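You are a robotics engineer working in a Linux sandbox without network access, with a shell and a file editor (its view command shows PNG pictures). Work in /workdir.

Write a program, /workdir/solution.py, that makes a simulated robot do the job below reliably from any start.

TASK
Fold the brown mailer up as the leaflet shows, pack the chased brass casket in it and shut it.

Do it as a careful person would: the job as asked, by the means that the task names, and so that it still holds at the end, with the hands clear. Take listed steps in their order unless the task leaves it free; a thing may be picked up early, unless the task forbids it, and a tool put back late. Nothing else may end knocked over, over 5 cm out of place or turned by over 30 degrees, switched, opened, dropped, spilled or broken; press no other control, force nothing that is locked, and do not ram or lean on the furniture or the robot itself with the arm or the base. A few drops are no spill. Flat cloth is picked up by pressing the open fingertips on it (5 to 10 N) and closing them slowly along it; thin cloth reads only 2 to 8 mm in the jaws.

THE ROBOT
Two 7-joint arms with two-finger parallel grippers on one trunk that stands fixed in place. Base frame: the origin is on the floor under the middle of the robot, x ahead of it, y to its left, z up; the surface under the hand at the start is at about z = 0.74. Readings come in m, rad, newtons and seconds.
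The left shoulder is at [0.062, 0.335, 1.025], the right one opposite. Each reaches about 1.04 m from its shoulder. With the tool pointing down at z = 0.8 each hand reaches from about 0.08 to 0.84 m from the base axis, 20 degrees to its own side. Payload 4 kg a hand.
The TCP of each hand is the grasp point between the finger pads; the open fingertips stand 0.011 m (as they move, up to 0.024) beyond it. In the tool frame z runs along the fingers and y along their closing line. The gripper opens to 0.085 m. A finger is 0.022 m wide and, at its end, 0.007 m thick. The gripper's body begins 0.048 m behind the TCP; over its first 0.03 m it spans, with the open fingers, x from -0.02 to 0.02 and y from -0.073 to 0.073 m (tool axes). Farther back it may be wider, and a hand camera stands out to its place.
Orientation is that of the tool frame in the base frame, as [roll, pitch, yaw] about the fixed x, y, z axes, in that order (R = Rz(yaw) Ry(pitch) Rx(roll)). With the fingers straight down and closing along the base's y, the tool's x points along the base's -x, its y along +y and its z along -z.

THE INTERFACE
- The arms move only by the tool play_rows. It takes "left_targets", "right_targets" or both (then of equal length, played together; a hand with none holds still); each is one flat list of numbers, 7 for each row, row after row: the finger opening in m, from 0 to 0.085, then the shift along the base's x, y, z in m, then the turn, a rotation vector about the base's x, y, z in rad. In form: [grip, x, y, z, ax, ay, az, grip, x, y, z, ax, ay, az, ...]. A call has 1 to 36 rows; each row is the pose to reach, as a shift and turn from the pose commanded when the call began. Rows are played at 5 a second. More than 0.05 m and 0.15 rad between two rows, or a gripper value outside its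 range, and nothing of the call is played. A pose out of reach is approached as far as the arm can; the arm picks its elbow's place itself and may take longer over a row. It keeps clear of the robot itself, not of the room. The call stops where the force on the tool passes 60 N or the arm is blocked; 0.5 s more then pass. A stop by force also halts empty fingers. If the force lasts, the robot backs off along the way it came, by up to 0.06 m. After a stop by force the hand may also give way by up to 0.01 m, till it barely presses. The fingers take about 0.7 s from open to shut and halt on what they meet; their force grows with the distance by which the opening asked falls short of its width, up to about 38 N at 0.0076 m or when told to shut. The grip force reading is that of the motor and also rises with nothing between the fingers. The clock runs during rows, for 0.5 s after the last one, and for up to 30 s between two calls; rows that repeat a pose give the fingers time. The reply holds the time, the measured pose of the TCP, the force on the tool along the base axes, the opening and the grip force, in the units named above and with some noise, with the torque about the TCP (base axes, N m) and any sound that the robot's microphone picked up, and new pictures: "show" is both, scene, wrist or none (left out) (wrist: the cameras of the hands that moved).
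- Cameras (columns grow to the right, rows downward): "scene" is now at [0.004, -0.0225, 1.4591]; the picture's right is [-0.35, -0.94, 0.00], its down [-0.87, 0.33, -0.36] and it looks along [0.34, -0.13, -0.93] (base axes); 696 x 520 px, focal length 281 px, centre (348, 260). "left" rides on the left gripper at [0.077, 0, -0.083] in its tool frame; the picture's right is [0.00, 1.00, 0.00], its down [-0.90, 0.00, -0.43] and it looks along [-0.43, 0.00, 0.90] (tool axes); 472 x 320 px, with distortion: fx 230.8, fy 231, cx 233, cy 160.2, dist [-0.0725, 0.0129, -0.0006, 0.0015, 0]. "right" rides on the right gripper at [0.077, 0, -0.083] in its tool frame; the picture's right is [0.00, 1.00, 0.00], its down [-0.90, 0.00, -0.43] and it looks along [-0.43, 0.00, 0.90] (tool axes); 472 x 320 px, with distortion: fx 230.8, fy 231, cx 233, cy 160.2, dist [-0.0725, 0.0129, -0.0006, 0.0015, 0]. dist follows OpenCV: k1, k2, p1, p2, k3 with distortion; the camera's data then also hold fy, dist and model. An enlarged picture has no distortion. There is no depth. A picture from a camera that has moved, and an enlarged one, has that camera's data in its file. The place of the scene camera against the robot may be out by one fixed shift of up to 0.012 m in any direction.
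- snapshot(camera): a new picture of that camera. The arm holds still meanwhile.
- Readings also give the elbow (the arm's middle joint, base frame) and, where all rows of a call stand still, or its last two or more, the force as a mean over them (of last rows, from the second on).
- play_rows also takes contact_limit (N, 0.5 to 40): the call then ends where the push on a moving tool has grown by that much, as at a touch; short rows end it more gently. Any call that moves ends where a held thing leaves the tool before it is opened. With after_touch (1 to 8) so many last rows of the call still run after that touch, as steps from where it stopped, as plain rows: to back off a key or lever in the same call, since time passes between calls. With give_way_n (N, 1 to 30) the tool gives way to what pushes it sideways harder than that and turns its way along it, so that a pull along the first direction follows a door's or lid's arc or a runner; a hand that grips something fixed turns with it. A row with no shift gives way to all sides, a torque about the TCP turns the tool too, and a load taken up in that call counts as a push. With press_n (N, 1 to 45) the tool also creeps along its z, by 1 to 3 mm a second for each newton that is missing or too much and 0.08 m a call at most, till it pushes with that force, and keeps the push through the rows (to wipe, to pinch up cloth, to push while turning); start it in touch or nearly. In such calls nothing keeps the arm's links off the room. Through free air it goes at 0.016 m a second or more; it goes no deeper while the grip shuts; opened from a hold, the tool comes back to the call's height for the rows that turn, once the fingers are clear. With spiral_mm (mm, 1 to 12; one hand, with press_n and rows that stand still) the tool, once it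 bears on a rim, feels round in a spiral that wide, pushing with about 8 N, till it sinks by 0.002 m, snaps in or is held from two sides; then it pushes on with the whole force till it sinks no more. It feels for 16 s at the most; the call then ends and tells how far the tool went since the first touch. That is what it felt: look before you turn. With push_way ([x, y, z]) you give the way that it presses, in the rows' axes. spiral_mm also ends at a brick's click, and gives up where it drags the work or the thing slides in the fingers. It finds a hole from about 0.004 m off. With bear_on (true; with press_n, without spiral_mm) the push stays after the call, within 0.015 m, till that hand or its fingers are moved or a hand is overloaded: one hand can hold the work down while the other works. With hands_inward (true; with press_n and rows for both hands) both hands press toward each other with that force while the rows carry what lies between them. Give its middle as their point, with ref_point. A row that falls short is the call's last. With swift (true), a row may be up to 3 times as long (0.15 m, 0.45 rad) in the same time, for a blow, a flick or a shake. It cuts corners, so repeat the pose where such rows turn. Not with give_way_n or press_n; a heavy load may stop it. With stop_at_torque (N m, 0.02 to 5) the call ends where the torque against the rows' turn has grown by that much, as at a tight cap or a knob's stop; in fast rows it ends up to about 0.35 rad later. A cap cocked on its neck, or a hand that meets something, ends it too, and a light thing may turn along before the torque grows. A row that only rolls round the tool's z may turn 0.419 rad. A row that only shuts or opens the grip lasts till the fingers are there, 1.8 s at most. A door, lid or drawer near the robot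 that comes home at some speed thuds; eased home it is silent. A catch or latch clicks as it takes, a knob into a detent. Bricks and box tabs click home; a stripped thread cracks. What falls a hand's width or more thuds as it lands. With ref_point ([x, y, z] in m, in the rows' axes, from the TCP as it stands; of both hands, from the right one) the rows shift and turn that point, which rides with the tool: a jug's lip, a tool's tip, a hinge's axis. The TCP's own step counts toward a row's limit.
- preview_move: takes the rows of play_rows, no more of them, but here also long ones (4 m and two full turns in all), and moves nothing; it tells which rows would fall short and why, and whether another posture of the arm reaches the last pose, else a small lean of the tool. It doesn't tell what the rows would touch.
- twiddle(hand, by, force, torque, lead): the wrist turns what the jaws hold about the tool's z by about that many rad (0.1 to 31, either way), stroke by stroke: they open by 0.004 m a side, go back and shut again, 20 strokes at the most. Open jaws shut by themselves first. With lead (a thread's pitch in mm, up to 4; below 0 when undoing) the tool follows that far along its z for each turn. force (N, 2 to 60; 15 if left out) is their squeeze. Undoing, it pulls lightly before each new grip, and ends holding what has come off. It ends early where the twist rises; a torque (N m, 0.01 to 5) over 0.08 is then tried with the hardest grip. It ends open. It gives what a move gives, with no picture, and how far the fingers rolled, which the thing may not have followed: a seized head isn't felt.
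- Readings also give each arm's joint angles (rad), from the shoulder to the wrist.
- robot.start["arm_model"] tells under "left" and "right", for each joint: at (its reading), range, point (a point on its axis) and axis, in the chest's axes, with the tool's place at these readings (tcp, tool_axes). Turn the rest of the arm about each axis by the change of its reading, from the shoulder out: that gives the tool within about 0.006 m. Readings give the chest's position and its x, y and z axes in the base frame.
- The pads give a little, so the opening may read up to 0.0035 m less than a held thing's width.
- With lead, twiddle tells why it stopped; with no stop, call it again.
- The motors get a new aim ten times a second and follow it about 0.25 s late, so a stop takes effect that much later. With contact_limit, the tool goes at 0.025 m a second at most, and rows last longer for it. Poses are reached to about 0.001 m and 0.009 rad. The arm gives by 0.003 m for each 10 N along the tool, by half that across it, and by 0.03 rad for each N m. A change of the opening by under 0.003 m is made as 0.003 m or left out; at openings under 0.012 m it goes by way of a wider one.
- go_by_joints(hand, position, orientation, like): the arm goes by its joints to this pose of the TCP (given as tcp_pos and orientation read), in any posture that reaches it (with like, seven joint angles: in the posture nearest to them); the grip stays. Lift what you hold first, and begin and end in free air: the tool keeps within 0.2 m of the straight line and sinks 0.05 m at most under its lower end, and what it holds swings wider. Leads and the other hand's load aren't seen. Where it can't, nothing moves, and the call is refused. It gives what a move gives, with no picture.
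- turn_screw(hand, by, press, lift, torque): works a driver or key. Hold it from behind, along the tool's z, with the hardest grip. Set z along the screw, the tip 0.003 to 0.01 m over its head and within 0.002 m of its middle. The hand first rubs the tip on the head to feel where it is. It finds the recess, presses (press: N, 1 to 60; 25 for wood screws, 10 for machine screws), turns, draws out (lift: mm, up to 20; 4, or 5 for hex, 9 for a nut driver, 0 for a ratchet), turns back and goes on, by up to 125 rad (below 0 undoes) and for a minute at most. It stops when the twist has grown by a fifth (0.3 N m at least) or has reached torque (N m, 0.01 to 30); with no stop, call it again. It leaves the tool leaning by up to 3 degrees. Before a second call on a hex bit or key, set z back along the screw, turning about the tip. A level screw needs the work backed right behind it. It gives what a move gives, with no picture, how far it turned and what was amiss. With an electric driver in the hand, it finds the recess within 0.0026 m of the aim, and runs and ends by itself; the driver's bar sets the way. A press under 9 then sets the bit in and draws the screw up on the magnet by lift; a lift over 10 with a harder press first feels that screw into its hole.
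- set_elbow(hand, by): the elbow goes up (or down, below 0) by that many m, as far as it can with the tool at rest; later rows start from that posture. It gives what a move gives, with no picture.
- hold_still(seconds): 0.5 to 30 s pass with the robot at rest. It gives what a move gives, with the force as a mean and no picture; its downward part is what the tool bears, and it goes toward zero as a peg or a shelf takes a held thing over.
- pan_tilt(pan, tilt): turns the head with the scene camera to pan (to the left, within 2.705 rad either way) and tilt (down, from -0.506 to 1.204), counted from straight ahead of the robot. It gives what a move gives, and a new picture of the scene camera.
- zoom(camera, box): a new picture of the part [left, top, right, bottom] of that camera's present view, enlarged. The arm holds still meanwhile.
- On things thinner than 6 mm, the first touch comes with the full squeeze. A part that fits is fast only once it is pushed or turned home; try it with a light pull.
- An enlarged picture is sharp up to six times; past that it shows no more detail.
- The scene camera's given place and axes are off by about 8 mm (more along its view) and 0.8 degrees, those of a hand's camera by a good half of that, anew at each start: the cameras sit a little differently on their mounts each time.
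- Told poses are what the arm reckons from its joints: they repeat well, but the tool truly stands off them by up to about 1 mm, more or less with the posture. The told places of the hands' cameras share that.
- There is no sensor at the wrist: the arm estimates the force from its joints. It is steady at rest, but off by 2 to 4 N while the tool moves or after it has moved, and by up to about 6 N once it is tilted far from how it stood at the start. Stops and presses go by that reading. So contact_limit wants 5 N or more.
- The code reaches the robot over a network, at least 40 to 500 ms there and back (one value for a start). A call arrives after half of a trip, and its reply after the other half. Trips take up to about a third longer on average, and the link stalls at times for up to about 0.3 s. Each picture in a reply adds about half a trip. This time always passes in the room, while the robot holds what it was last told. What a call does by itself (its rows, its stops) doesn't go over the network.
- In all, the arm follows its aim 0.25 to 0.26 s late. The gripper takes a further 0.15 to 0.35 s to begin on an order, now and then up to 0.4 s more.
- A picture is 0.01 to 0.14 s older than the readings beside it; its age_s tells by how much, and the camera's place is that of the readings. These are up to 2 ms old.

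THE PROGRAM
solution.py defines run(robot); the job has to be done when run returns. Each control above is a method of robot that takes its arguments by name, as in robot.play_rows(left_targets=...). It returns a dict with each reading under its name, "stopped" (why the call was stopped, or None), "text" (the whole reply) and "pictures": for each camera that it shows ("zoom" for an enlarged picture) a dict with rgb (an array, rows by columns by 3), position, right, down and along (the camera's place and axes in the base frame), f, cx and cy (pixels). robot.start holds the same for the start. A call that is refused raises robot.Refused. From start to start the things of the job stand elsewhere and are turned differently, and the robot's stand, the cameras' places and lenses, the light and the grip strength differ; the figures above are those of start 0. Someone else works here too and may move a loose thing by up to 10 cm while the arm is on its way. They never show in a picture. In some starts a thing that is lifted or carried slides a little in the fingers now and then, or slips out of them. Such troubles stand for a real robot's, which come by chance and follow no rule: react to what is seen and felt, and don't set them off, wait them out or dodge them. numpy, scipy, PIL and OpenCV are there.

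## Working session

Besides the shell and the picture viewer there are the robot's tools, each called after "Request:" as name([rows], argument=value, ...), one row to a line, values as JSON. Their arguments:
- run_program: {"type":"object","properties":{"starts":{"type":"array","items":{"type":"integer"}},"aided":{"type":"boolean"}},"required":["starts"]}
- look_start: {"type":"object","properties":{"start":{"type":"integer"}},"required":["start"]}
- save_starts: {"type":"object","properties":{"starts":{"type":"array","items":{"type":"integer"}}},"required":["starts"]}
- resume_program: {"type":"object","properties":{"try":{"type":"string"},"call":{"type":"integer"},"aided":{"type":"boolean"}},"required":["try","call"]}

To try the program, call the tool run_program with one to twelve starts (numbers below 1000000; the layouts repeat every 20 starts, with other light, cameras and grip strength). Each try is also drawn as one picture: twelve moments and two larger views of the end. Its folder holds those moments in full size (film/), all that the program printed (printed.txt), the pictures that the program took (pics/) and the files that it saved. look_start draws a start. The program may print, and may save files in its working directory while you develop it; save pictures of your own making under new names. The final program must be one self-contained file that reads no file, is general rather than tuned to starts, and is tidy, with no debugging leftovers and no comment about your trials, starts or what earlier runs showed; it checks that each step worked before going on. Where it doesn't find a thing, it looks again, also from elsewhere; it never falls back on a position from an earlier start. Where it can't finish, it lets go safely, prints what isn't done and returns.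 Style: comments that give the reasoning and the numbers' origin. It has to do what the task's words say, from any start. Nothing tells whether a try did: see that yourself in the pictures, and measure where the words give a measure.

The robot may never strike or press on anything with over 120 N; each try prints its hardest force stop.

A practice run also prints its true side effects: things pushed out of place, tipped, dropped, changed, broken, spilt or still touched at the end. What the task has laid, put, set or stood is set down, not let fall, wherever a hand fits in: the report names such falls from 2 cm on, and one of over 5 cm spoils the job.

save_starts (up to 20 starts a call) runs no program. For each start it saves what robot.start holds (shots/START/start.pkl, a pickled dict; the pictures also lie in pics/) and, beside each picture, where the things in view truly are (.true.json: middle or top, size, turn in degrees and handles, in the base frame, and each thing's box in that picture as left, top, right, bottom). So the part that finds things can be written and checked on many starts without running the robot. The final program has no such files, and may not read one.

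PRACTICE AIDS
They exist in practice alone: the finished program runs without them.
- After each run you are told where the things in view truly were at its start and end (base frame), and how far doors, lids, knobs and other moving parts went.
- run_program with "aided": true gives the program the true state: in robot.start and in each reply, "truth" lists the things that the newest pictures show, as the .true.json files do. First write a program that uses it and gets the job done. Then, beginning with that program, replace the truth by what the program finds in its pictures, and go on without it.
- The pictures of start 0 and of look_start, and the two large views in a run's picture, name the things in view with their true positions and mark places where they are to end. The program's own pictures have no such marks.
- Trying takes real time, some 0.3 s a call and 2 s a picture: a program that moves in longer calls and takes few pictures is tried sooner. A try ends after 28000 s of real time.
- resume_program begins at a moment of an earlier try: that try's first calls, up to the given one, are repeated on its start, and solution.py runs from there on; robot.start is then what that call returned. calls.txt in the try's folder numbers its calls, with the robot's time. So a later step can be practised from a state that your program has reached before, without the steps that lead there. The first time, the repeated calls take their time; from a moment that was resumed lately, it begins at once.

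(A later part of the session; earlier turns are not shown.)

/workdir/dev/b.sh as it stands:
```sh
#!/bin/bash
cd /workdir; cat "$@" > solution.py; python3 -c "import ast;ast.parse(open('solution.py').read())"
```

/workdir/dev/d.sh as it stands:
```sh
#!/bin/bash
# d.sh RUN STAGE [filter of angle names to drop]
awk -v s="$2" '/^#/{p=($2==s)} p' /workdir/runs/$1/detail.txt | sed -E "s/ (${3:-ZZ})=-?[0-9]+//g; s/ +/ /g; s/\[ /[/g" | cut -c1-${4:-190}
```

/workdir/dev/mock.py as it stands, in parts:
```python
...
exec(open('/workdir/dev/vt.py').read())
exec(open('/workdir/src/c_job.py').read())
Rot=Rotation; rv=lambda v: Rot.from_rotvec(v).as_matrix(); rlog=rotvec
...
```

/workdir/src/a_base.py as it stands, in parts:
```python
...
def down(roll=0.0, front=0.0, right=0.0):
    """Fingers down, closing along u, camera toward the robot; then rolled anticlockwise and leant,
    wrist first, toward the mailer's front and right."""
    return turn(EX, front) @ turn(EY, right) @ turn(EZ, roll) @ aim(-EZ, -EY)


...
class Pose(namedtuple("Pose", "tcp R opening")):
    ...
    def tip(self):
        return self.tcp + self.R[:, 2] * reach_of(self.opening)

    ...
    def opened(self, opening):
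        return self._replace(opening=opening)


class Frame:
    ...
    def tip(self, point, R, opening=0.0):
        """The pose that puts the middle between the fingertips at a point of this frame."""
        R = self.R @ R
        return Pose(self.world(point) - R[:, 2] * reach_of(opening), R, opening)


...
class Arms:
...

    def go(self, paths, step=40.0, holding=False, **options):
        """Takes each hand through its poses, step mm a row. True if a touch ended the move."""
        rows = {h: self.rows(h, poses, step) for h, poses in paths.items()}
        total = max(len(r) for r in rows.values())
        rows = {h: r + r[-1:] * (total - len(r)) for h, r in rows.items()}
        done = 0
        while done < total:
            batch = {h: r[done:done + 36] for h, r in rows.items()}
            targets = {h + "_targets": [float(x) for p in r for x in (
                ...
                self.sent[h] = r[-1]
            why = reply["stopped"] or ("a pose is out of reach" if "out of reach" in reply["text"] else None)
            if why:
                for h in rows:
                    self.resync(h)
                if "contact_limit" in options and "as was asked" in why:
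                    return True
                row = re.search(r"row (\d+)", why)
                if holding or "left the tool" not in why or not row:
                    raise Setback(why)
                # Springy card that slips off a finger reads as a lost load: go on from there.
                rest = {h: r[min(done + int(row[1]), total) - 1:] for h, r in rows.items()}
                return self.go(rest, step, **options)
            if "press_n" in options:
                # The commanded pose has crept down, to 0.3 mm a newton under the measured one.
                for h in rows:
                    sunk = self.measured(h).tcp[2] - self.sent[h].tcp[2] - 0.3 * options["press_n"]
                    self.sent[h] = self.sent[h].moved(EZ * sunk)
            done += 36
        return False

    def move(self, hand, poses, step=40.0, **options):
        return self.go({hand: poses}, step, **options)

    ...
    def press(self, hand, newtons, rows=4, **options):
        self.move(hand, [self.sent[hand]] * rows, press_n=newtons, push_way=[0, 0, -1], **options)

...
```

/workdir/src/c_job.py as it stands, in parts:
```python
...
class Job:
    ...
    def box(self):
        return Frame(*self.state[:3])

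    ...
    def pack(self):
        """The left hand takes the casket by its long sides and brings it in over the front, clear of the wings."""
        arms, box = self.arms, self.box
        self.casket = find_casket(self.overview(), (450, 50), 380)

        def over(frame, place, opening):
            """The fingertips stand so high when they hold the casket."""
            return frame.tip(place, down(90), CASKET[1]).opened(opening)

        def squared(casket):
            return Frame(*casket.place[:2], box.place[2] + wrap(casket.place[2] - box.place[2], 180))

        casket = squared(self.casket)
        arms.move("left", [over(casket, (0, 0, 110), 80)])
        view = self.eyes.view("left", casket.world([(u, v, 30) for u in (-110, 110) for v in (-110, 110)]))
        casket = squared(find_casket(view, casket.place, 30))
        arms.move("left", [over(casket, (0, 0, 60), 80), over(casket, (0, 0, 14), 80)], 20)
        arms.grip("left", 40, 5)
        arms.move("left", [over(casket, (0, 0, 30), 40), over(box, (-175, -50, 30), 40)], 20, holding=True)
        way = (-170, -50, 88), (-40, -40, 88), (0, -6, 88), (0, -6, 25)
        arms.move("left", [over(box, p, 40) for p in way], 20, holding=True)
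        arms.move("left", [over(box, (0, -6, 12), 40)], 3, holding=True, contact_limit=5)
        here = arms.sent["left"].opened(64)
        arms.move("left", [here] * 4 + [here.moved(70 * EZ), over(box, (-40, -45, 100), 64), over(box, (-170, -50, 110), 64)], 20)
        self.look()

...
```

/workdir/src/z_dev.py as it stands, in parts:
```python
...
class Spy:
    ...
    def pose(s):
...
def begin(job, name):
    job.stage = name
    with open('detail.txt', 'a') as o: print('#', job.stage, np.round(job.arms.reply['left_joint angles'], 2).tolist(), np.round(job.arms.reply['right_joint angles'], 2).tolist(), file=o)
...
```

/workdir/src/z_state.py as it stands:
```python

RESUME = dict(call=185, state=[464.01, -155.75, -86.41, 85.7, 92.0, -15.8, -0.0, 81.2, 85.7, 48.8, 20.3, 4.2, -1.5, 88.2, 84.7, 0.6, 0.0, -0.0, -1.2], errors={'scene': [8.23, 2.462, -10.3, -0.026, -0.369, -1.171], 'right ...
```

```bash
cd /workdir; cat runs/046_start0/log.txt | cut -c1-200 | head -8;  dev/d.sh 046_start0 roll_side+1 'L[A-Z]*|TF' 200; dev/d.sh 046_start0 roll_side-1 'R[A-Z]*|TF|L' 200
```

```text
51 c190 t402 a [ 466.3 -156.   -85.2] err [0.7 0.7 0.1] ROW=51-1 RWT=41+1 RIW=58+1  
52 c406 t814 roll_side+1 [ 470.4 -147.4  -84.3] err [ 0.7 -0.2 -0. ] RBE=88+0 RFE=86+2 ROW=47+38 RWT=48+31 RIW=6+100 LBE=87+4 LFE=84+4  
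53 c411 t820 roll_side+1 [ 469.6 -147.2  -84. ] err [-0.2  0.2  0.2] RBE=81+4  
54 c419 t832 seat_side+1-22 [ 462.3 -160.   -86.2] err [1.  3.  0.5] FW=87-1 BW=80+2 L=-16-3 ROW=40+20 RWT=48+37 RIW=6+73 LBE=82-3 LFE=84-4  
55 c439 t879 raise_side-1 [ 462.6 -160.1  -85.7] err [0.  1.1 0.3] LOW=49+1 LWT=21-8 LIW=1+6  
56 c453 t915 roll_side-1 [ 462.8 -160.2  -85.8] err [-0.2  0.8  0.4] LBE=82+10 LFE=85+5 LOW=51+41 LWT=43+34 LIW=58+45  
57 c461 t927 seat_side-1+0 [ 462.9 -160.2  -85.7] err [-0.1  0.8  0.5] FW=85+1 BW=81+1 LWT=43+44 LIW=58+20  
58 c474 t970 wing-1 [ 463.1 -160.   -85.2] err [ 0.3 -0.   0.3] BW=61+11 L=-18-9 LFE=85-3 LLW=74+29  
# roll_side+1 [0.68, 0.83, -0.27, 1.5, 0.51, 0.78, 1.91] [-0.88, 0.55, -0.96, 1.87, 0.37, 0.96, 2.48]
191 406 play r [96.6 0.1 80.5] o0.0 F[0.3 -1. 1.4] | BW=92 RBE=88 RFE=86 RIW=58 ROW=51 RWT=41 | [-0.2 -0.7 0.1] 0 
192 411 play r [70.5 0.1 53.3] o0.0 F[-1.2 0.4 -0.1] | BW=92 FW=85 RBE=87 RFE=86 RIW=58 ROW=44 RWT=41 | [-0.3 -0.7 0.1] 0 
193 414 hold | BW=92 FW=85 RBE=87 RFE=86 RIW=58 ROW=44 RWT=41 | [-0.3 -0.7 0.1] 0 
194 418 play r [48.3 0.3 27.4] o0.0 F[-0.5 -1.2 1.9] | BW=92 FW=85 RBE=87 RFE=86 RIW=71 ROW=36 RWT=46 | [-0.3 -0.7 0.1] 0 
195 420 hold | BW=92 FW=85 RBE=87 RFE=86 RIW=71 ROW=36 RWT=46 | [-0.3 -0.7 0.1] 0 
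196 423 play r [116.5 0.1 99.8] o0.0 F[-3. -0.8 0. ] | BW=92 RBE=87 RFE=86 RIW=58 ROW=40 RWT=41 | [-0.3 -0.8 0.2] 0 
197 424 play r [135.6 0.4 86.3] o54.0 F[-2.8 -0.9 0.7] | BW=92 RBE=87 RFE=86 RIW=58 ROW=40 RWT=41 | [0. -0.8 0.4] 0 
198 432 play r [79.7 1.8 20.4] o55.3 F[-2.3 -0. 11.5] | BW=92 FW=86 RBE=88 RFE=88 RIW=55 ROW=59 RWT=62 | [0.2 1.1 -0.1] 0 
199 434 play r [85.1 1.9 20. ] o52.0 F[-3.2 -0.3 13.3] | BW=92 FW=87 RBE=88 RFE=85 RIW=40 ROW=56 RWT=76 | [-0.2 0.3 -0. ] 0 
200 437 play r [79.3 1.9 20.3] o48.8 F[1.2 -0.8 3.8] | BW=92 FW=86 RBE=88 RFE=89 RIW=30 ROW=58 RWT=84 | [-0.1 2.3 -0.1] 0 stopped in row 9 (right hand): the held thing left the tool; the commanded pos
201 440 play r [80.9 2.2 20.3] o46.4 F[3.3 -2.1 5.3] | BW=92 FW=87 RBE=88 RFE=86 RIW=24 ROW=54 RWT=90 | [0.3 4.3 -0.1] 0 stopped in row 10 (right hand): the held thing left the tool; the commanded pos
202 443 play r [81.4 3. 20.2] o42.4 F[2.9 -3.3 8.7] | BW=92 FW=87 RBE=88 RFE=86 RIW=18 ROW=48 RWT=97 | [0.6 7.1 -0.4] 0 stopped in row 10 (right hand): the held thing left the tool; the commanded pose
203 446 play r [78.1 3.1 21.8] o37.2 F[3.2 -4. 11.5] | BW=92 FW=87 RBE=88 RFE=87 RIW=15 ROW=46 RWT=101 | [0.7 10.1 -0.5] 0 stopped in row 10 (right hand): the held thing left the tool; the commanded p
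204 450 play r [77.1 3.9 23.3] o35.2 F[3.3 -3. 7.6] | BW=92 FW=87 RBE=88 RFE=86 RIW=14 ROW=45 RWT=103 | [1.2 10.1 -0.6] 0 stopped in row 10 (right hand): the held thing left the tool; the commanded po
205 452 play r [77.3 3.8 23.7] o35.2 F[1.9 -1.8 2.5] | BW=92 FW=87 RBE=88 RFE=86 RIW=17 ROW=45 RWT=99 | [0.9 10.1 -0.5] 0 stopped in row 6 (right hand): the held thing left the tool; the commanded pos
206 454 play r [77.1 3.6 23.8] o35.2 F[1.8 -0.9 2.3] | BW=92 FW=87 RBE=88 RFE=86 RIW=17 ROW=45 RWT=100 | [0.7 10.1 -0.5] 0 stopped in row 7 (right hand): the held thing left the tool; the commanded po
207 456 play r [76.8 3.3 23.8] o35.2 F[1.4 -1.1 3.4] | BW=92 FW=87 RBE=88 RFE=86 RIW=16 ROW=45 RWT=100 | [0.7 10.1 -0.5] 0 stopped in row 7 (right hand): the held thing left the tool; the commanded po
208 459 play r [76.6 3.2 23.9] o35.2 F[1.6 -0.7 2.3] | BW=92 FW=87 RBE=88 RFE=86 RIW=17 ROW=45 RWT=100 | [0.9 10.1 -0.8] 0 stopped in row 7 (right hand): the held thing left the tool; the commanded po
209 461 play r [76.5 3.1 23.9] o35.2 F[3.2 -0.5 4.3] | BW=92 FW=87 RBE=88 RFE=86 RIW=17 ROW=45 RWT=100 | [0.5 10.2 -0.9] 0 stopped in row 7 (right hand): the held thing left the tool; the commanded po
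210 463 play r [76.4 3. 23.9] o35.2 F[2. -0.5 3.8] | BW=92 FW=87 RBE=88 RFE=86 RIW=17 ROW=45 RWT=100 | [0.5 10.2 -0.9] 0 stopped in row 7 (right hand): the held thing left the tool; the commanded pose
211 466 play r [76.4 2.8 23.8] o35.2 F[1.7 -0.7 3.7] | BW=92 FW=87 RBE=88 RFE=86 RIW=16 ROW=44 RWT=100 | [0.5 10.2 -0.9] 0 stopped in row 7 (right hand): the held thing left the tool; the commanded po
212 468 play r [76.3 2.6 23.8] o35.2 F[2. -0.7 2.8] | BW=92 FW=87 RBE=88 RFE=86 RIW=16 ROW=44 RWT=100 | [0.7 10.2 -1. ] 0 stopped in row 7 (right hand): the held thing left the tool; the commanded pos
213 470 play r [76.2 2.5 23.8] o35.2 F[3.1 -2. 4.2] | BW=92 FW=87 RBE=88 RFE=86 RIW=17 ROW=44 RWT=100 | [0.7 10.4 -1. ] 0 stopped in row 7 (right hand): the held thing left the tool; the commanded pos
214 472 play r [76.1 2.3 23.8] o35.2 F[2.6 -1.6 4.3] | BW=92 FW=87 RBE=88 RFE=86 RIW=17 ROW=44 RWT=100 | [0.7 10.4 -1. ] 0 stopped in row 7 (right hand): the held thing left the tool; the commanded po
215 475 play r [76.2 2.1 23.6] o35.2 F[2.2 -0.4 3.8] | BW=92 FW=87 RBE=88 RFE=86 RIW=17 ROW=44 RWT=100 | [0.7 10.4 -1. ] 0 stopped in row 7 (right hand): the held thing left the tool; the commanded po
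216 477 play r [76.1 2. 23.6] o35.2 F[0.9 -0.6 3.7] | BW=92 FW=87 RBE=88 RFE=86 RIW=17 ROW=44 RWT=100 | [0.5 10.7 -1.1] 0 stopped in row 7 (right hand): the held thing left the tool; the commanded pos
217 479 play r [76. 1.9 23.6] o35.2 F[2.5 -0.4 4.6] | BW=92 FW=87 RBE=88 RFE=86 RIW=17 ROW=44 RWT=100 | [0.5 10.7 -1.1] 0 stopped in row 7 (right hand): the held thing left the tool; the commanded pos
218 482 play r [75.9 1.7 23.7] o35.2 F[3.1 -1.9 4.5] | BW=92 FW=87 RBE=88 RFE=86 RIW=17 ROW=44 RWT=100 | [-0.1 10.7 -1.2] 0 stopped in row 7 (right hand): the held thing left the tool; the commanded p
219 484 play r [75.8 1.8 23.8] o35.2 F[2.7 -1.4 3.6] | BW=92 FW=87 RBE=88 RFE=86 RIW=18 ROW=44 RWT=99 | [0.1 10.7 -1.3] 0 stopped in row 7 (right hand): the held thing left the tool; the commanded pos
220 486 play r [75.8 1.7 23.8] o35.2 F[1.8 -1.3 4.1] | BW=92 FW=87 RBE=88 RFE=86 RIW=18 ROW=44 RWT=99 | [0.1 10.7 -1.3] 0 stopped in row 7 (right hand): the held thing left the tool; the commanded pos
221 488 play r [75.7 1.7 23.7] o35.2 F[2.1 -0.4 5. ] | BW=92 FW=87 RBE=88 RFE=86 RIW=18 ROW=44 RWT=99 | [0.1 10.7 -1.3] 0 stopped in row 7 (right hand): the held thing left the tool; the commanded pos
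222 490 play r [75.6 1.7 23.8] o35.2 F[2.4 -1.1 4.4] | BW=92 FW=87 RBE=88 RFE=86 RIW=18 ROW=44 RWT=99 | [-0.1 10.9 -1.3] 0 stopped in row 7 (right hand): the held thing left the tool; the commanded po
223 493 play r [75.4 1.6 23.9] o35.2 F[3.3 -1.6 4.6] | BW=92 FW=87 RBE=88 RFE=85 RIW=18 ROW=44 RWT=99 | [-0.1 10.9 -1.3] 0 stopped in row 6 (right hand): the held thing left the tool; the commanded po
224 495 play r [75.5 1.5 23.9] o35.2 F[2.3 -0.8 3. ] | BW=92 FW=87 RBE=88 RFE=85 RIW=18 ROW=44 RWT=98 | [-0.2 10.9 -1.2] 0 stopped in row 7 (right hand): the held thing left the tool; the commanded po
225 497 play r [75.3 1.4 24. ] o35.2 F[2.9 0.2 4.4] | BW=92 FW=87 RBE=88 RFE=85 RIW=18 ROW=45 RWT=99 | [-0.1 10.9 -1.3] 0 stopped in row 7 (right hand): the held thing left the tool; the commanded pos
226 499 play r [75.2 1.3 24.1] o35.2 F[2.3 -0.5 4.4] | BW=92 FW=87 RBE=88 RFE=84 RIW=18 ROW=45 RWT=99 | [-0.1 10.9 -1.3] 0 stopped in row 6 (right hand): the held thing left the tool; the commanded po
227 501 play r [75.2 1.2 24.1] o35.2 F[2.1 -0.8 4.3] | BW=92 FW=87 RBE=88 RFE=84 RIW=18 ROW=45 RWT=99 | [-0.1 10.9 -1.3] 0 stopped in row 6 (right hand): the held thing left the tool; the commanded po
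228 503 play r [75.2 1.2 24.3] o35.2 F[3. -0.6 4.2] | BW=92 FW=87 RBE=88 RFE=84 RIW=17 ROW=45 RWT=99 | [-0.1 10.9 -1.3] 0 stopped in row 5 (right hand): the held thing left the tool; the commanded pos
229 505 play r [75.2 1.1 24.3] o35.2 F[2.1 -1.3 4.1] | BW=92 FW=87 RBE=88 RFE=84 RIW=18 ROW=45 RWT=99 | [-0.1 11. -1.4] 0 stopped in row 6 (right hand): the held thing left the tool; the commanded pos
230 508 play r [75.1 1. 24.3] o35.2 F[2. -1.3 4.4] | BW=92 FW=87 RBE=88 RFE=84 RIW=17 ROW=45 RWT=100 | [-0.1 11. -1.4] 0 stopped in row 5 (right hand): the held thing left the tool; the commanded pose
231 509 play r [75.1 1.1 24.3] o35.2 F[1.6 -0.6 4.5] | BW=92 FW=87 RBE=88 RFE=84 RIW=18 ROW=45 RWT=99 | [-0.1 11. -1.4] 0 stopped in row 5 (right hand): the held thing left the tool; the commanded pos
232 512 play r [75.2 0.9 24.3] o35.2 F[2.5 -1. 3.9] | BW=92 FW=88 RBE=88 RFE=84 RIW=18 ROW=44 RWT=99 | [-0.1 11. -1.4] 0 stopped in row 6 (right hand): the held thing left the tool; the commanded pose
233 514 play r [75.1 0.9 24.3] o35.2 F[2.3 -1.7 4.1] | BW=92 FW=87 RBE=88 RFE=84 RIW=18 ROW=45 RWT=98 | [-0.1 11. -1.4] 0 stopped in row 5 (right hand): the held thing left the tool; the commanded pos
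234 516 play r [75.2 1.1 24.3] o35.2 F[3.2 -0.6 4.3] | BW=92 FW=88 RBE=88 RFE=84 RIW=18 ROW=45 RWT=98 | [-0.4 11. -1.5] 0 stopped in row 5 (right hand): the held thing left the tool; the commanded pos
235 518 play r [75.3 0.9 24.4] o35.2 F[2.5 -1. 3.4] | BW=92 FW=88 RBE=88 RFE=84 RIW=19 ROW=44 RWT=98 | [-0.4 11. -1.5] 0 stopped in row 5 (right hand): the held thing left the tool; the commanded pose
236 519 play r [75.4 0.7 24.4] o35.2 F[1.6 -1.2 3.4] | BW=92 FW=88 RBE=88 RFE=83 RIW=19 ROW=44 RWT=98 | [-0.4 11. -1.5] 0 stopped in row 5 (right hand): the held thing left the tool; the commanded pos
237 521 play r [75.4 0.7 24.4] o35.2 F[2.3 -0.3 3.9] | BW=92 FW=88 RBE=88 RFE=83 RIW=19 ROW=44 RWT=97 | [-0.4 11. -1.5] 0 stopped in row 5 (right hand): the held thing left the tool; the commanded pos
238 523 play r [75.3 0.7 24.4] o35.2 F[2.6 -0.5 4. ] | BW=92 FW=88 RBE=88 RFE=83 RIW=19 ROW=44 RWT=97 | [-0.4 11. -1.5] 0 stopped in row 5 (right hand): the held thing left the tool; the commanded pos
239 525 play r [75.3 0.6 24.4] o35.2 F[1.5 -0.7 3.3] | BW=92 FW=88 RBE=88 RFE=83 RIW=19 ROW=44 RWT=97 | [-0.4 11. -1.5] 0 stopped in row 5 (right hand): the held thing left the tool; the commanded pos
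240 527 play r [75.3 0.6 24.4] o35.2 F[2.8 -1.1 2.6] | BW=92 FW=88 RBE=88 RFE=83 RIW=19 ROW=44 RWT=97 | [-0.4 11. -1.5] 0 stopped in row 5 (right hand): the held thing left the tool; the commanded pos
241 529 play r [75.4 0.6 24.4] o35.2 F[1.4 -0.8 3.4] | BW=92 FW=88 RBE=88 RFE=83 RIW=19 ROW=44 RWT=98 | [-0.4 11. -1.5] 0 stopped in row 5 (right hand): the held thing left the tool; the commanded pos
242 531 play r [75.1 0.6 24.5] o35.2 F[1.2 -1.4 3.4] | BW=92 FW=87 RBE=88 RFE=84 RIW=19 ROW=44 RWT=98 | [-0.4 11. -1.5] 0 stopped in row 5 (right hand): the held thing left the tool; the commanded pos
243 533 play r [75.2 0.4 24.3] o35.2 F[1.8 0.3 3.5] | BW=92 FW=87 RBE=88 RFE=83 RIW=19 ROW=44 RWT=97 | [-0.4 11. -1.5] 0 stopped in row 5 (right hand): the held thing left the tool; the commanded pose
244 535 play r [75. 0.4 24.2] o35.2 F[1.5 0.5 3.5] | BW=92 FW=87 RBE=88 RFE=84 RIW=19 ROW=44 RWT=98 | [-0.4 11. -1.5] 0 stopped in row 5 (right hand): the held thing left the tool; the commanded pose 
245 537 play r [75.1 0.4 24.3] o35.2 F[2.2 0. 3.8] | BW=92 FW=87 RBE=88 RFE=84 RIW=20 ROW=44 RWT=97 | [-0.4 11. -1.5] 0 stopped in row 5 (right hand): the held thing left the tool; the commanded pose 
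246 539 play r [75.3 0.4 24.3] o35.2 F[2.2 -1.1 4. ] | BW=92 FW=87 RBE=88 RFE=83 RIW=21 ROW=44 RWT=96 | [-0.4 11. -1.5] 0 stopped in row 5 (right hand): the held thing left the tool; the commanded pos
247 541 play r [75.3 0.4 24.3] o35.2 F[2.2 -0.8 3.1] | BW=92 FW=87 RBE=88 RFE=83 RIW=20 ROW=44 RWT=96 | [-0.4 11. -1.5] 0 stopped in row 4 (right hand): the held thing left the tool; the commanded pos
248 542 play r [75.4 0.3 24.3] o35.2 F[1. -1. 2.8] | BW=92 FW=87 RBE=88 RFE=83 RIW=21 ROW=44 RWT=96 | [-0.4 11. -1.5] 0 stopped in row 5 (right hand): the held thing left the tool; the commanded pose 
249 544 play r [75.4 0.3 24.3] o35.2 F[1.5 -0.9 2.7] | BW=92 FW=87 RBE=88 RFE=83 RIW=21 ROW=44 RWT=96 | [-0.4 11. -1.5] 0 stopped in row 5 (right hand): the held thing left the tool; the commanded pos
250 546 play r [75.5 0.3 24.3] o35.2 F[1.5 -0.6 3.3] | BW=92 FW=87 RBE=88 RFE=84 RIW=22 ROW=44 RWT=95 | [-0.4 11. -1.5] 0 stopped in row 5 (right hand): the held thing left the tool; the commanded pos
251 548 play r [75.6 0.2 24.3] o35.2 F[1.5 -0.8 3.1] | BW=92 FW=87 RBE=88 RFE=83 RIW=22 ROW=44 RWT=95 | [-0.4 11. -1.5] 0 stopped in row 4 (right hand): the held thing left the tool; the commanded pos
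252 550 play r [75.4 0.7 24.3] o35.2 F[2.2 -0.6 3.4] | BW=92 FW=87 RBE=88 RFE=84 RIW=21 ROW=44 RWT=96 | [-0.1 11. -1.4] 0 stopped in row 5 (right hand): the held thing left the tool; the commanded pos
253 552 play r [75.5 0.8 24.4] o35.2 F[1.8 0. 2.3] | BW=92 FW=87 RBE=88 RFE=83 RIW=22 ROW=44 RWT=96 | [-0.1 11. -1.4] 0 stopped in row 5 (right hand): the held thing left the tool; the commanded pose 
254 554 play r [75.7 0.8 24.3] o35.2 F[1.5 -0.8 2.7] | BW=92 FW=87 RBE=88 RFE=84 RIW=23 ROW=44 RWT=95 | [-0.4 11. -1.5] 0 stopped in row 4 (right hand): the held thing left the tool; the commanded pos
255 555 play r [75.2 0.8 24.8] o35.2 F[1.5 -1.3 1.5] | BW=92 FW=87 RBE=88 RFE=84 RIW=21 ROW=45 RWT=95 | [-0.4 11. -1.5] 0 stopped in row 4 (right hand): the held thing left the tool; the commanded pos
256 557 play r [75.1 0.7 24.8] o35.2 F[2. -0.1 2.4] | BW=92 FW=87 RBE=88 RFE=85 RIW=22 ROW=44 RWT=95 | [-0.4 11. -1.5] 0 stopped in row 5 (right hand): the held thing left the tool; the commanded pose
257 559 play r [75. 0.7 24.7] o35.2 F[1.7 -0.2 2.2] | BW=92 FW=87 RBE=88 RFE=86 RIW=21 ROW=44 RWT=95 | [-0.4 11. -1.5] 0 stopped in row 5 (right hand): the held thing left the tool; the commanded pose
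258 561 play r [75. 0.7 24.7] o35.2 F[0.9 -0.9 2. ] | BW=92 FW=87 RBE=88 RFE=86 RIW=21 ROW=44 RWT=96 | [-0.4 11. -1.5] 0 stopped in row 5 (right hand): the held thing left the tool; the commanded pose
259 563 play r [75.4 0.6 24.6] o35.2 F[1. -0.2 1.7] | BW=92 FW=87 RBE=88 RFE=86 RIW=22 ROW=44 RWT=95 | [-0.4 11. -1.5] 0 stopped in row 5 (right hand): the held thing left the tool; the commanded pose
260 565 play r [75.2 0.6 24.7] o35.2 F[0.2 0.4 1.2] | BW=92 FW=87 RBE=88 RFE=86 RIW=22 ROW=44 RWT=95 | [-0.4 11. -1.5] 0 stopped in row 5 (right hand): the held thing left the tool; the commanded pose
261 567 play r [75.2 0.6 24.7] o35.2 F[0.4 -0.4 1. ] | BW=92 FW=87 RBE=88 RFE=86 RIW=22 ROW=44 RWT=95 | [-0.4 11. -1.5] 0 stopped in row 5 (right hand): the held thing left the tool; the commanded pos
262 569 play r [75.1 0.5 24.7] o35.2 F[0.9 -1.3 0.4] | BW=92 FW=87 RBE=88 RFE=86 RIW=22 ROW=44 RWT=95 | [-0.4 11. -1.5] 0 stopped in row 5 (right hand): the held thing left the tool; the commanded pos
263 570 play r [74.8 0.3 25.1] o35.2 F[0.7 -1.5 0.6] | BW=92 FW=87 RBE=88 RFE=86 RIW=22 ROW=44 RWT=95 | [-0.4 11. -1.5] 0 stopped in row 4 (right hand): the held thing left the tool; the commanded pos
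264 572 play r [75.3 0.4 24.9] o35.2 F[-0.8 -0. 1.1] | BW=92 FW=87 RBE=88 RFE=86 RIW=23 ROW=44 RWT=94 | [-0.4 11. -1.5] 0 stopped in row 5 (right hand): the held thing left the tool; the commanded pos
< truncated lines 85-153 >
... 4 (right hand): the held thing left the tool; the commanded pose
334 694 play r [75.1 1.3 25. ] o35.2 F[0.8 0. 2.6] | BW=92 FW=87 RBE=88 RFE=86 RIW=27 ROW=44 RWT=91 | [0.7 10.9 -1. ] 0 stopped in row 4 (right hand): the held thing left the tool; the commanded pose 
335 696 play r [75.2 1.3 24.9] o35.2 F[1. -0.6 2.6] | BW=92 FW=87 RBE=88 RFE=85 RIW=27 ROW=44 RWT=91 | [0.7 10.9 -1. ] 0 stopped in row 4 (right hand): the held thing left the tool; the commanded pose
336 698 play r [75.2 1.5 25. ] o35.2 F[0.5 -0.2 1.9] | BW=92 FW=87 RBE=88 RFE=86 RIW=27 ROW=44 RWT=91 | [0.7 10.9 -1. ] 0 stopped in row 4 (right hand): the held thing left the tool; the commanded pos
337 699 play r [75.3 1.4 24.9] o35.2 F[0.4 -0.1 2.4] | BW=92 FW=87 RBE=88 RFE=85 RIW=27 ROW=44 RWT=91 | [0.7 10.9 -1. ] 0 stopped in row 4 (right hand): the held thing left the tool; the commanded pos
338 701 play r [75.3 1.6 24.9] o35.2 F[-0.4 -1.2 2.1] | BW=92 FW=87 RBE=88 RFE=85 RIW=28 ROW=44 RWT=91 | [0.7 10.9 -1. ] 0 stopped in row 4 (right hand): the held thing left the tool; the commanded po
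339 703 play r [75.4 1.4 24.9] o35.2 F[-0. -0.5 2. ] | BW=92 FW=87 RBE=88 RFE=85 RIW=28 ROW=44 RWT=90 | [0.7 10.9 -1. ] 0 stopped in row 4 (right hand): the held thing left the tool; the commanded pos
340 704 play r [75.9 1.5 25. ] o35.2 F[0.8 -0.8 1.9] | BW=92 FW=87 RBE=88 RFE=85 RIW=27 ROW=44 RWT=91 | [0.7 10.9 -1. ] 0 stopped in row 4 (right hand): the held thing left the tool; the commanded pos
341 706 play r [75.6 1.7 25.1] o35.2 F[0.7 0. 0.7] | BW=92 FW=87 RBE=88 RFE=86 RIW=28 ROW=44 RWT=90 | [0.7 10.9 -1. ] 0 stopped in row 3 (right hand): the held thing left the tool; the commanded pose 
342 708 play r [75.8 1.5 25. ] o35.2 F[0.2 0.6 1.8] | BW=92 FW=87 RBE=88 RFE=85 RIW=26 ROW=44 RWT=92 | [0.7 10.9 -1. ] 0 stopped in row 4 (right hand): the held thing left the tool; the commanded pose
343 710 play r [75.7 1.7 25.2] o35.2 F[-0.4 0.3 1.5] | BW=92 FW=87 RBE=88 RFE=85 RIW=27 ROW=44 RWT=91 | [0.7 10.9 -1. ] 0 stopped in row 3 (right hand): the held thing left the tool; the commanded pos
344 711 play r [75.9 1.4 25. ] o35.2 F[0.1 -0.5 2.5] | BW=92 FW=87 RBE=88 RFE=85 RIW=27 ROW=44 RWT=91 | [0.7 10.9 -1. ] 0 stopped in row 4 (right hand): the held thing left the tool; the commanded pos
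345 713 play r [75.5 1.8 25.2] o35.2 F[1.2 0.5 1.8] | BW=92 FW=87 RBE=88 RFE=86 RIW=26 ROW=44 RWT=92 | [0.7 10.9 -1. ] 0 stopped in row 4 (right hand): the held thing left the tool; the commanded pose
346 715 play r [75.8 1.5 24.9] o35.2 F[0.7 0.3 2.5] | BW=92 FW=87 RBE=88 RFE=86 RIW=26 ROW=44 RWT=92 | [0.7 10.9 -1. ] 0 stopped in row 4 (right hand): the held thing left the tool; the commanded pose
347 717 play r [75.6 2. 25.2] o35.2 F[1. -0.2 1.1] | BW=92 FW=87 RBE=88 RFE=86 RIW=26 ROW=44 RWT=92 | [0.7 10.9 -1. ] 0 stopped in row 3 (right hand): the held thing left the tool; the commanded pose 
348 718 play r [75.6 1.7 25. ] o35.2 F[0.8 -0.5 2.7] | BW=92 FW=87 RBE=88 RFE=86 RIW=26 ROW=44 RWT=92 | [0.5 10.9 -1. ] 0 stopped in row 4 (right hand): the held thing left the tool; the commanded pos
349 720 play r [75.3 1.9 25.3] o35.2 F[0.6 -0.3 2. ] | BW=92 FW=87 RBE=88 RFE=86 RIW=26 ROW=44 RWT=92 | [0.7 10.9 -1. ] 0 stopped in row 3 (right hand): the held thing left the tool; the commanded pos
350 722 play r [75.5 1.8 25.2] o35.2 F[1.7 -0.2 1.6] | BW=92 FW=87 RBE=88 RFE=86 RIW=27 ROW=44 RWT=91 | [0.7 10.9 -1. ] 0 stopped in row 4 (right hand): the held thing left the tool; the commanded pos
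351 723 play r [75.4 1.7 25.3] o35.2 F[0.3 0.4 1.2] | BW=92 FW=87 RBE=88 RFE=85 RIW=27 ROW=44 RWT=91 | [0.7 10.9 -1. ] 0 stopped in row 4 (right hand): the held thing left the tool; the commanded pose
352 725 play r [75.6 1.7 25.1] o35.2 F[0.7 -0.5 2.1] | BW=92 FW=87 RBE=88 RFE=86 RIW=27 ROW=44 RWT=91 | [0.7 10.7 -1.1] 0 stopped in row 4 (right hand): the held thing left the tool; the commanded pos
353 726 play r [75.5 1.8 25.2] o35.2 F[0.1 -1.4 2.6] | BW=92 FW=87 RBE=88 RFE=85 RIW=27 ROW=44 RWT=90 | [0.7 10.9 -1. ] 0 stopped in row 3 (right hand): the held thing left the tool; the commanded pos
354 728 play r [75.5 1.6 25.1] o35.2 F[-0.3 -1. 2.2] | BW=92 FW=87 RBE=88 RFE=85 RIW=28 ROW=44 RWT=91 | [0.7 10.7 -1.1] 0 stopped in row 4 (right hand): the held thing left the tool; the commanded pos
355 730 play r [75.4 1.7 25.3] o35.2 F[-0.2 -1.3 1.9] | BW=92 FW=87 RBE=88 RFE=86 RIW=28 ROW=44 RWT=90 | [0.7 10.7 -1.1] 0 stopped in row 3 (right hand): the held thing left the tool; the commanded po
356 732 play r [75.6 1.6 25.1] o35.2 F[0.7 -0.7 1.5] | BW=92 FW=87 RBE=88 RFE=85 RIW=28 ROW=44 RWT=90 | [0.5 10.6 -1. ] 0 stopped in row 4 (right hand): the held thing left the tool; the commanded pos
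357 733 play r [75.4 1.8 25.4] o35.2 F[0.1 -0.5 2.3] | BW=92 FW=87 RBE=88 RFE=85 RIW=28 ROW=44 RWT=90 | [0.7 10.6 -1. ] 0 stopped in row 3 (right hand): the held thing left the tool; the commanded pos
358 735 play r [75.7 1.6 25.1] o35.2 F[1.1 -1. 1. ] | BW=92 FW=87 RBE=88 RFE=85 RIW=28 ROW=44 RWT=90 | [0.7 10.6 -1. ] 0 stopped in row 4 (right hand): the held thing left the tool; the commanded pose
359 736 play r [75.5 1.8 25.4] o35.2 F[0.5 -0.8 1. ] | BW=92 FW=87 RBE=88 RFE=85 RIW=28 ROW=44 RWT=90 | [0.7 10.6 -1. ] 0 stopped in row 4 (right hand): the held thing left the tool; the commanded pos
360 738 play r [75.5 1.5 25.1] o35.2 F[1.4 -0.1 0.9] | BW=92 FW=87 RBE=88 RFE=85 RIW=28 ROW=44 RWT=90 | [0.7 10.6 -1. ] 0 stopped in row 4 (right hand): the held thing left the tool; the commanded pos
361 740 play r [75.4 1.9 25.4] o35.2 F[0.5 0.6 0.6] | BW=92 FW=87 RBE=88 RFE=86 RIW=28 ROW=44 RWT=90 | [0.7 10.6 -1. ] 0 stopped in row 3 (right hand): the held thing left the tool; the commanded pose
362 742 play r [75.5 1.6 25.1] o35.2 F[1.1 0.8 2. ] | BW=92 FW=87 RBE=88 RFE=85 RIW=28 ROW=44 RWT=90 | [0.7 10.6 -1. ] 0 stopped in row 4 (right hand): the held thing left the tool; the commanded pose
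363 743 play r [75.2 1.6 25.4] o35.2 F[1.2 0.4 1.5] | BW=92 FW=87 RBE=88 RFE=85 RIW=27 ROW=44 RWT=91 | [0.7 10.7 -1.1] 0 stopped in row 3 (right hand): the held thing left the tool; the commanded pose
364 745 play r [75.3 1.9 25.3] o35.2 F[0.8 -0.9 1.5] | BW=92 FW=87 RBE=88 RFE=86 RIW=27 ROW=44 RWT=90 | [0.7 10.4 -1. ] 0 stopped in row 4 (right hand): the held thing left the tool; the commanded pos
365 747 play r [75.3 1.6 25.3] o35.2 F[1.6 -0.9 1.4] | BW=92 FW=87 RBE=88 RFE=86 RIW=27 ROW=44 RWT=91 | [0.7 10.6 -1. ] 0 stopped in row 4 (right hand): the held thing left the tool; the commanded pos
366 748 play r [75.2 1.7 25.4] o35.2 F[0.8 -0.9 2.1] | BW=92 FW=87 RBE=88 RFE=85 RIW=27 ROW=44 RWT=91 | [0.7 10.7 -1.1] 0 stopped in row 4 (right hand): the held thing left the tool; the commanded pos
367 750 play r [75.3 1.6 25.3] o35.2 F[0.6 -1.4 1.7] | BW=92 FW=87 RBE=88 RFE=86 RIW=27 ROW=44 RWT=91 | [0.7 10.6 -1. ] 0 stopped in row 4 (right hand): the held thing left the tool; the commanded pos
368 752 play r [75.3 1.7 25.3] o35.2 F[0.3 -0.6 0.7] | BW=92 FW=87 RBE=88 RFE=86 RIW=28 ROW=44 RWT=90 | [0.7 10.4 -1. ] 0 stopped in row 3 (right hand): the held thing left the tool; the commanded pos
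369 753 play r [75.3 1.5 25.3] o35.2 F[0.4 0.1 1.8] | BW=92 FW=87 RBE=88 RFE=86 RIW=27 ROW=44 RWT=91 | [0.7 10.4 -1. ] 0 stopped in row 4 (right hand): the held thing left the tool; the commanded pose
370 755 play r [75.3 1.6 25.4] o35.2 F[0.5 -0.4 1.9] | BW=92 FW=87 RBE=88 RFE=85 RIW=28 ROW=44 RWT=90 | [0.7 10.6 -1. ] 0 stopped in row 4 (right hand): the held thing left the tool; the commanded pos
371 757 play r [75.3 1.7 25.3] o35.2 F[-0.2 -1.6 2. ] | BW=92 FW=87 RBE=88 RFE=86 RIW=28 ROW=44 RWT=90 | [0.7 10.6 -1. ] 0 stopped in row 4 (right hand): the held thing left the tool; the commanded po
372 759 play r [75.4 1.6 25.3] o35.2 F[0.8 -1.9 0.4] | BW=92 FW=87 RBE=88 RFE=86 RIW=28 ROW=44 RWT=90 | [0.7 10.4 -1. ] 0 stopped in row 4 (right hand): the held thing left the tool; the commanded pos
373 761 play r [75.3 1.7 25.4] o35.2 F[1.2 -1.1 1.2] | BW=92 FW=87 RBE=88 RFE=86 RIW=28 ROW=44 RWT=90 | [0.7 10.4 -1. ] 0 stopped in row 4 (right hand): the held thing left the tool; the commanded pos
374 762 play r [75.4 1.6 25.3] o35.2 F[0.7 -1.2 1.5] | BW=92 FW=87 RBE=88 RFE=86 RIW=28 ROW=44 RWT=90 | [0.7 10.6 -1. ] 0 stopped in row 4 (right hand): the held thing left the tool; the commanded pos
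375 764 play r [75.2 1.6 25.4] o35.2 F[1. 0.1 0.7] | BW=92 FW=87 RBE=88 RFE=85 RIW=28 ROW=44 RWT=90 | [0.9 10.4 -0.9] 0 stopped in row 4 (right hand): the held thing left the tool; the commanded pose 
376 766 play r [75.3 1.8 25.4] o35.2 F[1. -1. 1.6] | BW=92 FW=87 RBE=88 RFE=86 RIW=28 ROW=44 RWT=90 | [0.9 10.4 -0.9] 0 stopped in row 3 (right hand): the held thing left the tool; the commanded pose 
377 767 play r [75.2 1.6 25.5] o35.2 F[1.6 -1.3 2. ] | BW=92 FW=87 RBE=88 RFE=85 RIW=28 ROW=44 RWT=90 | [0.9 10.4 -0.9] 0 stopped in row 4 (right hand): the held thing left the tool; the commanded pos
378 769 play r [75.2 1.5 25.4] o35.2 F[0.9 -0.9 2.3] | BW=92 FW=87 RBE=88 RFE=85 RIW=28 ROW=44 RWT=90 | [0.9 10.4 -0.9] 0 stopped in row 4 (right hand): the held thing left the tool; the commanded pos
379 771 play r [75.1 1.8 25.6] o35.2 F[0.3 -0.8 1.5] | BW=92 FW=87 RBE=88 RFE=86 RIW=28 ROW=44 RWT=90 | [0.9 10.4 -0.9] 0 stopped in row 3 (right hand): the held thing left the tool; the commanded pos
380 772 play r [75.2 1.5 25.5] o35.2 F[0.1 -0.7 1.9] | BW=92 FW=87 RBE=88 RFE=85 RIW=28 ROW=44 RWT=90 | [0.9 10.4 -0.9] 0 stopped in row 3 (right hand): the held thing left the tool; the commanded pos
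381 774 play r [75.2 1.8 25.6] o35.2 F[-0. -0.3 2.9] | BW=92 FW=87 RBE=88 RFE=85 RIW=29 ROW=44 RWT=89 | [0.9 10.2 -0.9] 0 stopped in row 4 (right hand): the held thing left the tool; the commanded pos
382 776 play r [75. 1.5 25.5] o35.2 F[0.7 -0.5 2.1] | BW=92 FW=87 RBE=88 RFE=85 RIW=28 ROW=44 RWT=90 | [0.9 10.4 -0.9] 0 stopped in row 3 (right hand): the held thing left the tool; the commanded pose
383 777 play r [75. 1.8 25.7] o35.2 F[0.8 -0.4 1.3] | BW=92 FW=87 RBE=88 RFE=85 RIW=28 ROW=45 RWT=90 | [0.9 10.4 -0.9] 0 stopped in row 4 (right hand): the held thing left the tool; the commanded pose
384 779 play r [75.1 1.6 25.6] o35.2 F[1.2 -0.6 1.5] | BW=92 FW=87 RBE=88 RFE=85 RIW=28 ROW=44 RWT=90 | [0.7 10.4 -0.6] 0 stopped in row 3 (right hand): the held thing left the tool; the commanded pos
385 780 play r [75. 1.9 25.7] o35.2 F[0.4 -0.4 1.2] | BW=92 FW=87 RBE=88 RFE=85 RIW=28 ROW=44 RWT=90 | [0.9 10.4 -0.9] 0 stopped in row 3 (right hand): the held thing left the tool; the commanded pose
386 782 play r [75. 1.7 25.7] o35.2 F[0.1 -0.4 2.7] | BW=92 FW=87 RBE=88 RFE=85 RIW=29 ROW=44 RWT=89 | [0.9 10.2 -0.9] 0 stopped in row 3 (right hand): the held thing left the tool; the commanded pose
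387 784 play r [75. 1.9 25.6] o35.2 F[0.5 0.1 2.5] | BW=92 FW=87 RBE=88 RFE=85 RIW=29 ROW=44 RWT=89 | [0.9 10.2 -0.9] 0 stopped in row 4 (right hand): the held thing left the tool; the commanded pose 
388 785 play r [74.8 1.7 25.8] o35.2 F[0.3 -0.7 1.4] | BW=92 FW=87 RBE=88 RFE=85 RIW=28 ROW=45 RWT=89 | [0.9 10.2 -0.9] 0 stopped in row 3 (right hand): the held thing left the tool; the commanded pos
389 787 play r [74.9 1.8 25.8] o35.2 F[0.2 -0.3 1.5] | BW=92 FW=87 RBE=88 RFE=85 RIW=29 ROW=44 RWT=89 | [0.7 10.2 -0.6] 0 stopped in row 3 (right hand): the held thing left the tool; the commanded pos
390 788 play r [75. 1.9 25.8] o35.2 F[0.1 -1.3 1.8] | BW=92 FW=87 RBE=88 RFE=85 RIW=29 ROW=45 RWT=89 | [0.8 10.2 -0.7] 0 stopped in row 3 (right hand): the held thing left the tool; the commanded pose
391 790 play r [74.9 1.7 25.7] o35.2 F[0.8 0.5 1.3] | BW=92 FW=87 RBE=88 RFE=85 RIW=29 ROW=44 RWT=89 | [0.9 10.2 -0.9] 0 stopped in row 3 (right hand): the held thing left the tool; the commanded pose
392 792 play r [74.9 1.8 25.7] o35.2 F[0.6 0.7 0.2] | BW=92 FW=87 RBE=88 RFE=85 RIW=29 ROW=44 RWT=89 | [0.9 10.2 -0.9] 0 stopped in row 4 (right hand): the held thing left the tool; the commanded pose
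393 795 play r [72.7 2. 23.4] o35.2 F[9.6 -8.2 44.1] | BW=92 FW=88 RBE=88 RFE=86 RIW=18 ROW=43 RWT=100 | [0.7 10.9 -0.5] 0 
394 796 play r [62.8 1.6 18.8] o66.8 F[-1.3 -1.2 15.5] | BW=92 FW=88 RBE=88 RFE=83 RIW=30 ROW=39 RWT=91 | [0.7 10.2 -0.6] 0 
395 798 play r [88.7 0.5 14.6] o43.6 F[1.2 -2. 8.3] | BW=92 RBE=87 RFE=87 RIW=30 ROW=33 RWT=94 | [0.9 12.2 -0.7] 0 
396 801 play r [82.2 2.1 15.4] o43.6 F[17.8 -2.7 26.1] | BW=92 FW=88 RBE=95 RFE=95 RIW=28 ROW=35 RWT=95 | [1.9 15.1 -0.8] 0 
397 802 play r [72. -0.2 15.2] o58.8 F[6.7 -3.5 11.5] | BW=92 FW=88 RBE=95 RFE=95 RIW=28 ROW=37 RWT=94 | [0.9 15.4 -1.6] 0 
398 804 play r [87.4 1.2 15.9] o40.0 F[-2.1 -2.5 11.4] | BW=92 RBE=88 RFE=84 RIW=29 ROW=32 RWT=95 | [1. 12.2 -0.9] 0 
399 807 play r [82.5 2.2 16.6] o39.3 F[16.4 -4.7 29.6] | BW=92 FW=88 RBE=90 RFE=92 RIW=28 ROW=34 RWT=95 | [1.7 15.1 -1. ] 0 
400 808 play r [72.8 0.5 15.6] o55.3 F[5.7 -3.3 11.9] | BW=92 FW=88 RBE=91 RFE=93 RIW=28 ROW=34 RWT=94 | [1.5 16. -1.4] 0 
401 810 play r [89.2 -0.2 100.4] o32.4 F[0.1 -0.1 0.1] | BW=92 RBE=88 RFE=86 RIW=6 ROW=51 RWT=48 | [2.8 8.9 0.7] 0 stopped in row 7 (right hand): the held thing left the tool; the commanded pose is no
402 812 play r [89.3 -0.2 100.2] o29.6 F[0.1 -0.1 0.1] | BW=92 RBE=88 RFE=86 RIW=6 ROW=47 RWT=48 | [3.3 9. 0.9] 0 
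403 814 play r [207.2 -37.1 150. ] o0.0 F[-0.5 -0.2 0.9] | BW=92 FW=85 RBE=88 RIW=6 RWT=48 | [3.4 8.8 0.9] 0 
407 818 play l [-91.6 15.4 81.1] o22.0 F[0.4 -0. 0.2] | BW=81 FW=85 RIW=6 ROW=47 RWT=48 | [-0.7 -0. 0. ] 0 
408 820 play l [-219.8 3.2 149.6] o0.0 F[0.5 -0.9 0. ] | RBE=81 RFE=86 RIW=6 ROW=47 RWT=48 | [-0.6 0. 0. ] 0 
# roll_side-1 [0.22, 0.52, -0.5, 1.7, 0.16, 0.89, 1.96] [-0.36, 0.89, -0.81, 1.96, 0.74, 0.56, 2.35]
440 882 play l [-162.2 -0. 84.4] o0.0 F[1.5 -0.3 -0.7] | BW=79 FW=86 LBE=82 LFE=85 LOW=49 LWT=21 | [-0. -1.1 -0.3] 0 
441 887 play l [-66. 0.1 58.1] o0.0 F[7.2 0.6 7.7] | BW=79 FW=85 LBE=88 LFE=89 LIW=30 LOW=85 LWT=76 | [-0. -1.1 -0.3] 0 
442 891 hold | BW=79 FW=85 LBE=88 LFE=89 LIW=33 LOW=85 LWT=76 | [0.2 -1.1 -0.6] 0 
443 894 play l [-48.2 0.1 28.5] o0.0 F[0.5 -0.4 2.7] | BW=81 FW=85 LBE=92 LFE=89 LIW=64 LOW=89 LWT=76 | [0.4 -1.1 -0.6] 0 
444 897 hold | BW=81 FW=85 LBE=89 LFE=89 LIW=65 LOW=88 LWT=77 | [0.4 -1.1 -0.6] 0 
445 900 play l [-117.2 0.2 100.4] o0.0 F[0.4 0.7 -0.2] | BW=81 FW=85 LBE=82 LFE=85 LIW=34 LOW=51 LWT=43 | [0.4 -0.9 -0.4] 0 
446 901 play l [-136.2 0.2 86.5] o54.0 F[0.9 0.1 -0.6] | BW=81 FW=85 LBE=82 LFE=85 LIW=34 LOW=51 LWT=43 | [0.4 -0.9 -0.4] 0 
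447 908 play l [-82.3 -0.2 12.5] o22.7 F[0.4 0.2 3.2] | BW=80 FW=85 LBE=89 LFE=89 LIW=94 LOW=89 LWT=70 | [0.4 -0.9 -0.4] 0 
448 910 play l [-89.1 -0.1 10.3] o9.2 F[-0.7 0.5 2.9] | BW=81 FW=85 LBE=90 LFE=90 LIW=111 LOW=90 LWT=69 | [0.4 -0.9 -0.4] 0 
449 913 play l [-89.6 -0. 99.5] o30.0 F[-0.2 0.6 1.3] | BW=81 FW=85 LBE=82 LFE=85 LIW=58 LOW=51 LWT=43 | [0.4 -0.9 -0.4] 0 
450 915 play l [-210.3 -4.7 149.5] o0.0 F[1. 0.6 0.3] | BW=81 FW=85 LBE=82 LFE=85 LIW=58 LOW=51 LWT=43 | [0.4 -0.9 -0.4] 0 
```

```bash
cd /workdir
cat > dev/d.sh <<'E'
#!/bin/bash
# d.sh RUN STAGE [filter of angle names to drop] [width] [max lines]
awk -v s="$2" '/^#/{p=($2==s);next} p' /workdir/runs/$1/detail.txt | sed -E "s/ (${3:-ZZ})=-?[0-9]+//g; s/ +/ /g; s/\[ /[/g" | cut -c1-${4:-170} | head -${5:-22}
E
python3 - <<'E'
s=open('/workdir/src/a_base.py').read()
s=s.replace("def go(self, paths, step=40.0, holding=False, **options):","def go(self, paths, step=40.0, slips=3, **options):")
s=s.replace('''if holding or "left the tool" not in why or not row:''','''if not slips or "left the tool" not in why or not row:''')
s=s.replace("return self.go(rest, step, **options)","return self.go(rest, step, slips - 1, **options)")
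open('/workdir/src/a_base.py','w').write(s)
s=open('/workdir/src/c_job.py').read()
s=s.replace("holding=True","slips=0")
open('/workdir/src/c_job.py','w').write(s)
E
cat > src/z_exp.py <<'E'

def exp(job):
    arms = job.arms; s = 1; hand = 'right'; job.pins[-1] = 'ear'; arms.sent['left'] = arms.sent['left'].opened(0)
    job.state[:3] = arms.robot.pose(); box = job.box; begin(job, 'a')
    def at(v, w, lean, o): return box.tip((s * 89.3, v, w), down(front=lean), o)
    arms.move(hand, [at(0, 12, 0, 15)] * 3)
    arms.move(hand, [at(10, 22, 20, 15), at(22, 27, 40, 15)], 6)
    for w in (24, 21, 18, 15, 12):
        arms.move(hand, [at(22, w, 40, 15)] * 2)
        if arms.reply['right_force'][2] > 8: break
    arms.press(hand, 35, rows=8)
    arms.move(hand, [arms.sent[hand].opened(12)] * 6, press_n=35, push_way=[0, 0, -1])
    arms.move(hand, [arms.sent[hand].opened(9)] * 6, press_n=35, push_way=[0, 0, -1])
    arms.move(hand, [arms.sent[hand].opened(20)] * 6, press_n=35, push_way=[0, 0, -1])
    arms.move(hand, [at(22, 30, 40, 30), at(0, 100, 10, 30)])
E
dev/b.sh src/a_base.py src/b_vision.py src/c_job.py src/z_dev.py src/z_state.py src/z_exp.py
```

```text
(no output)
```

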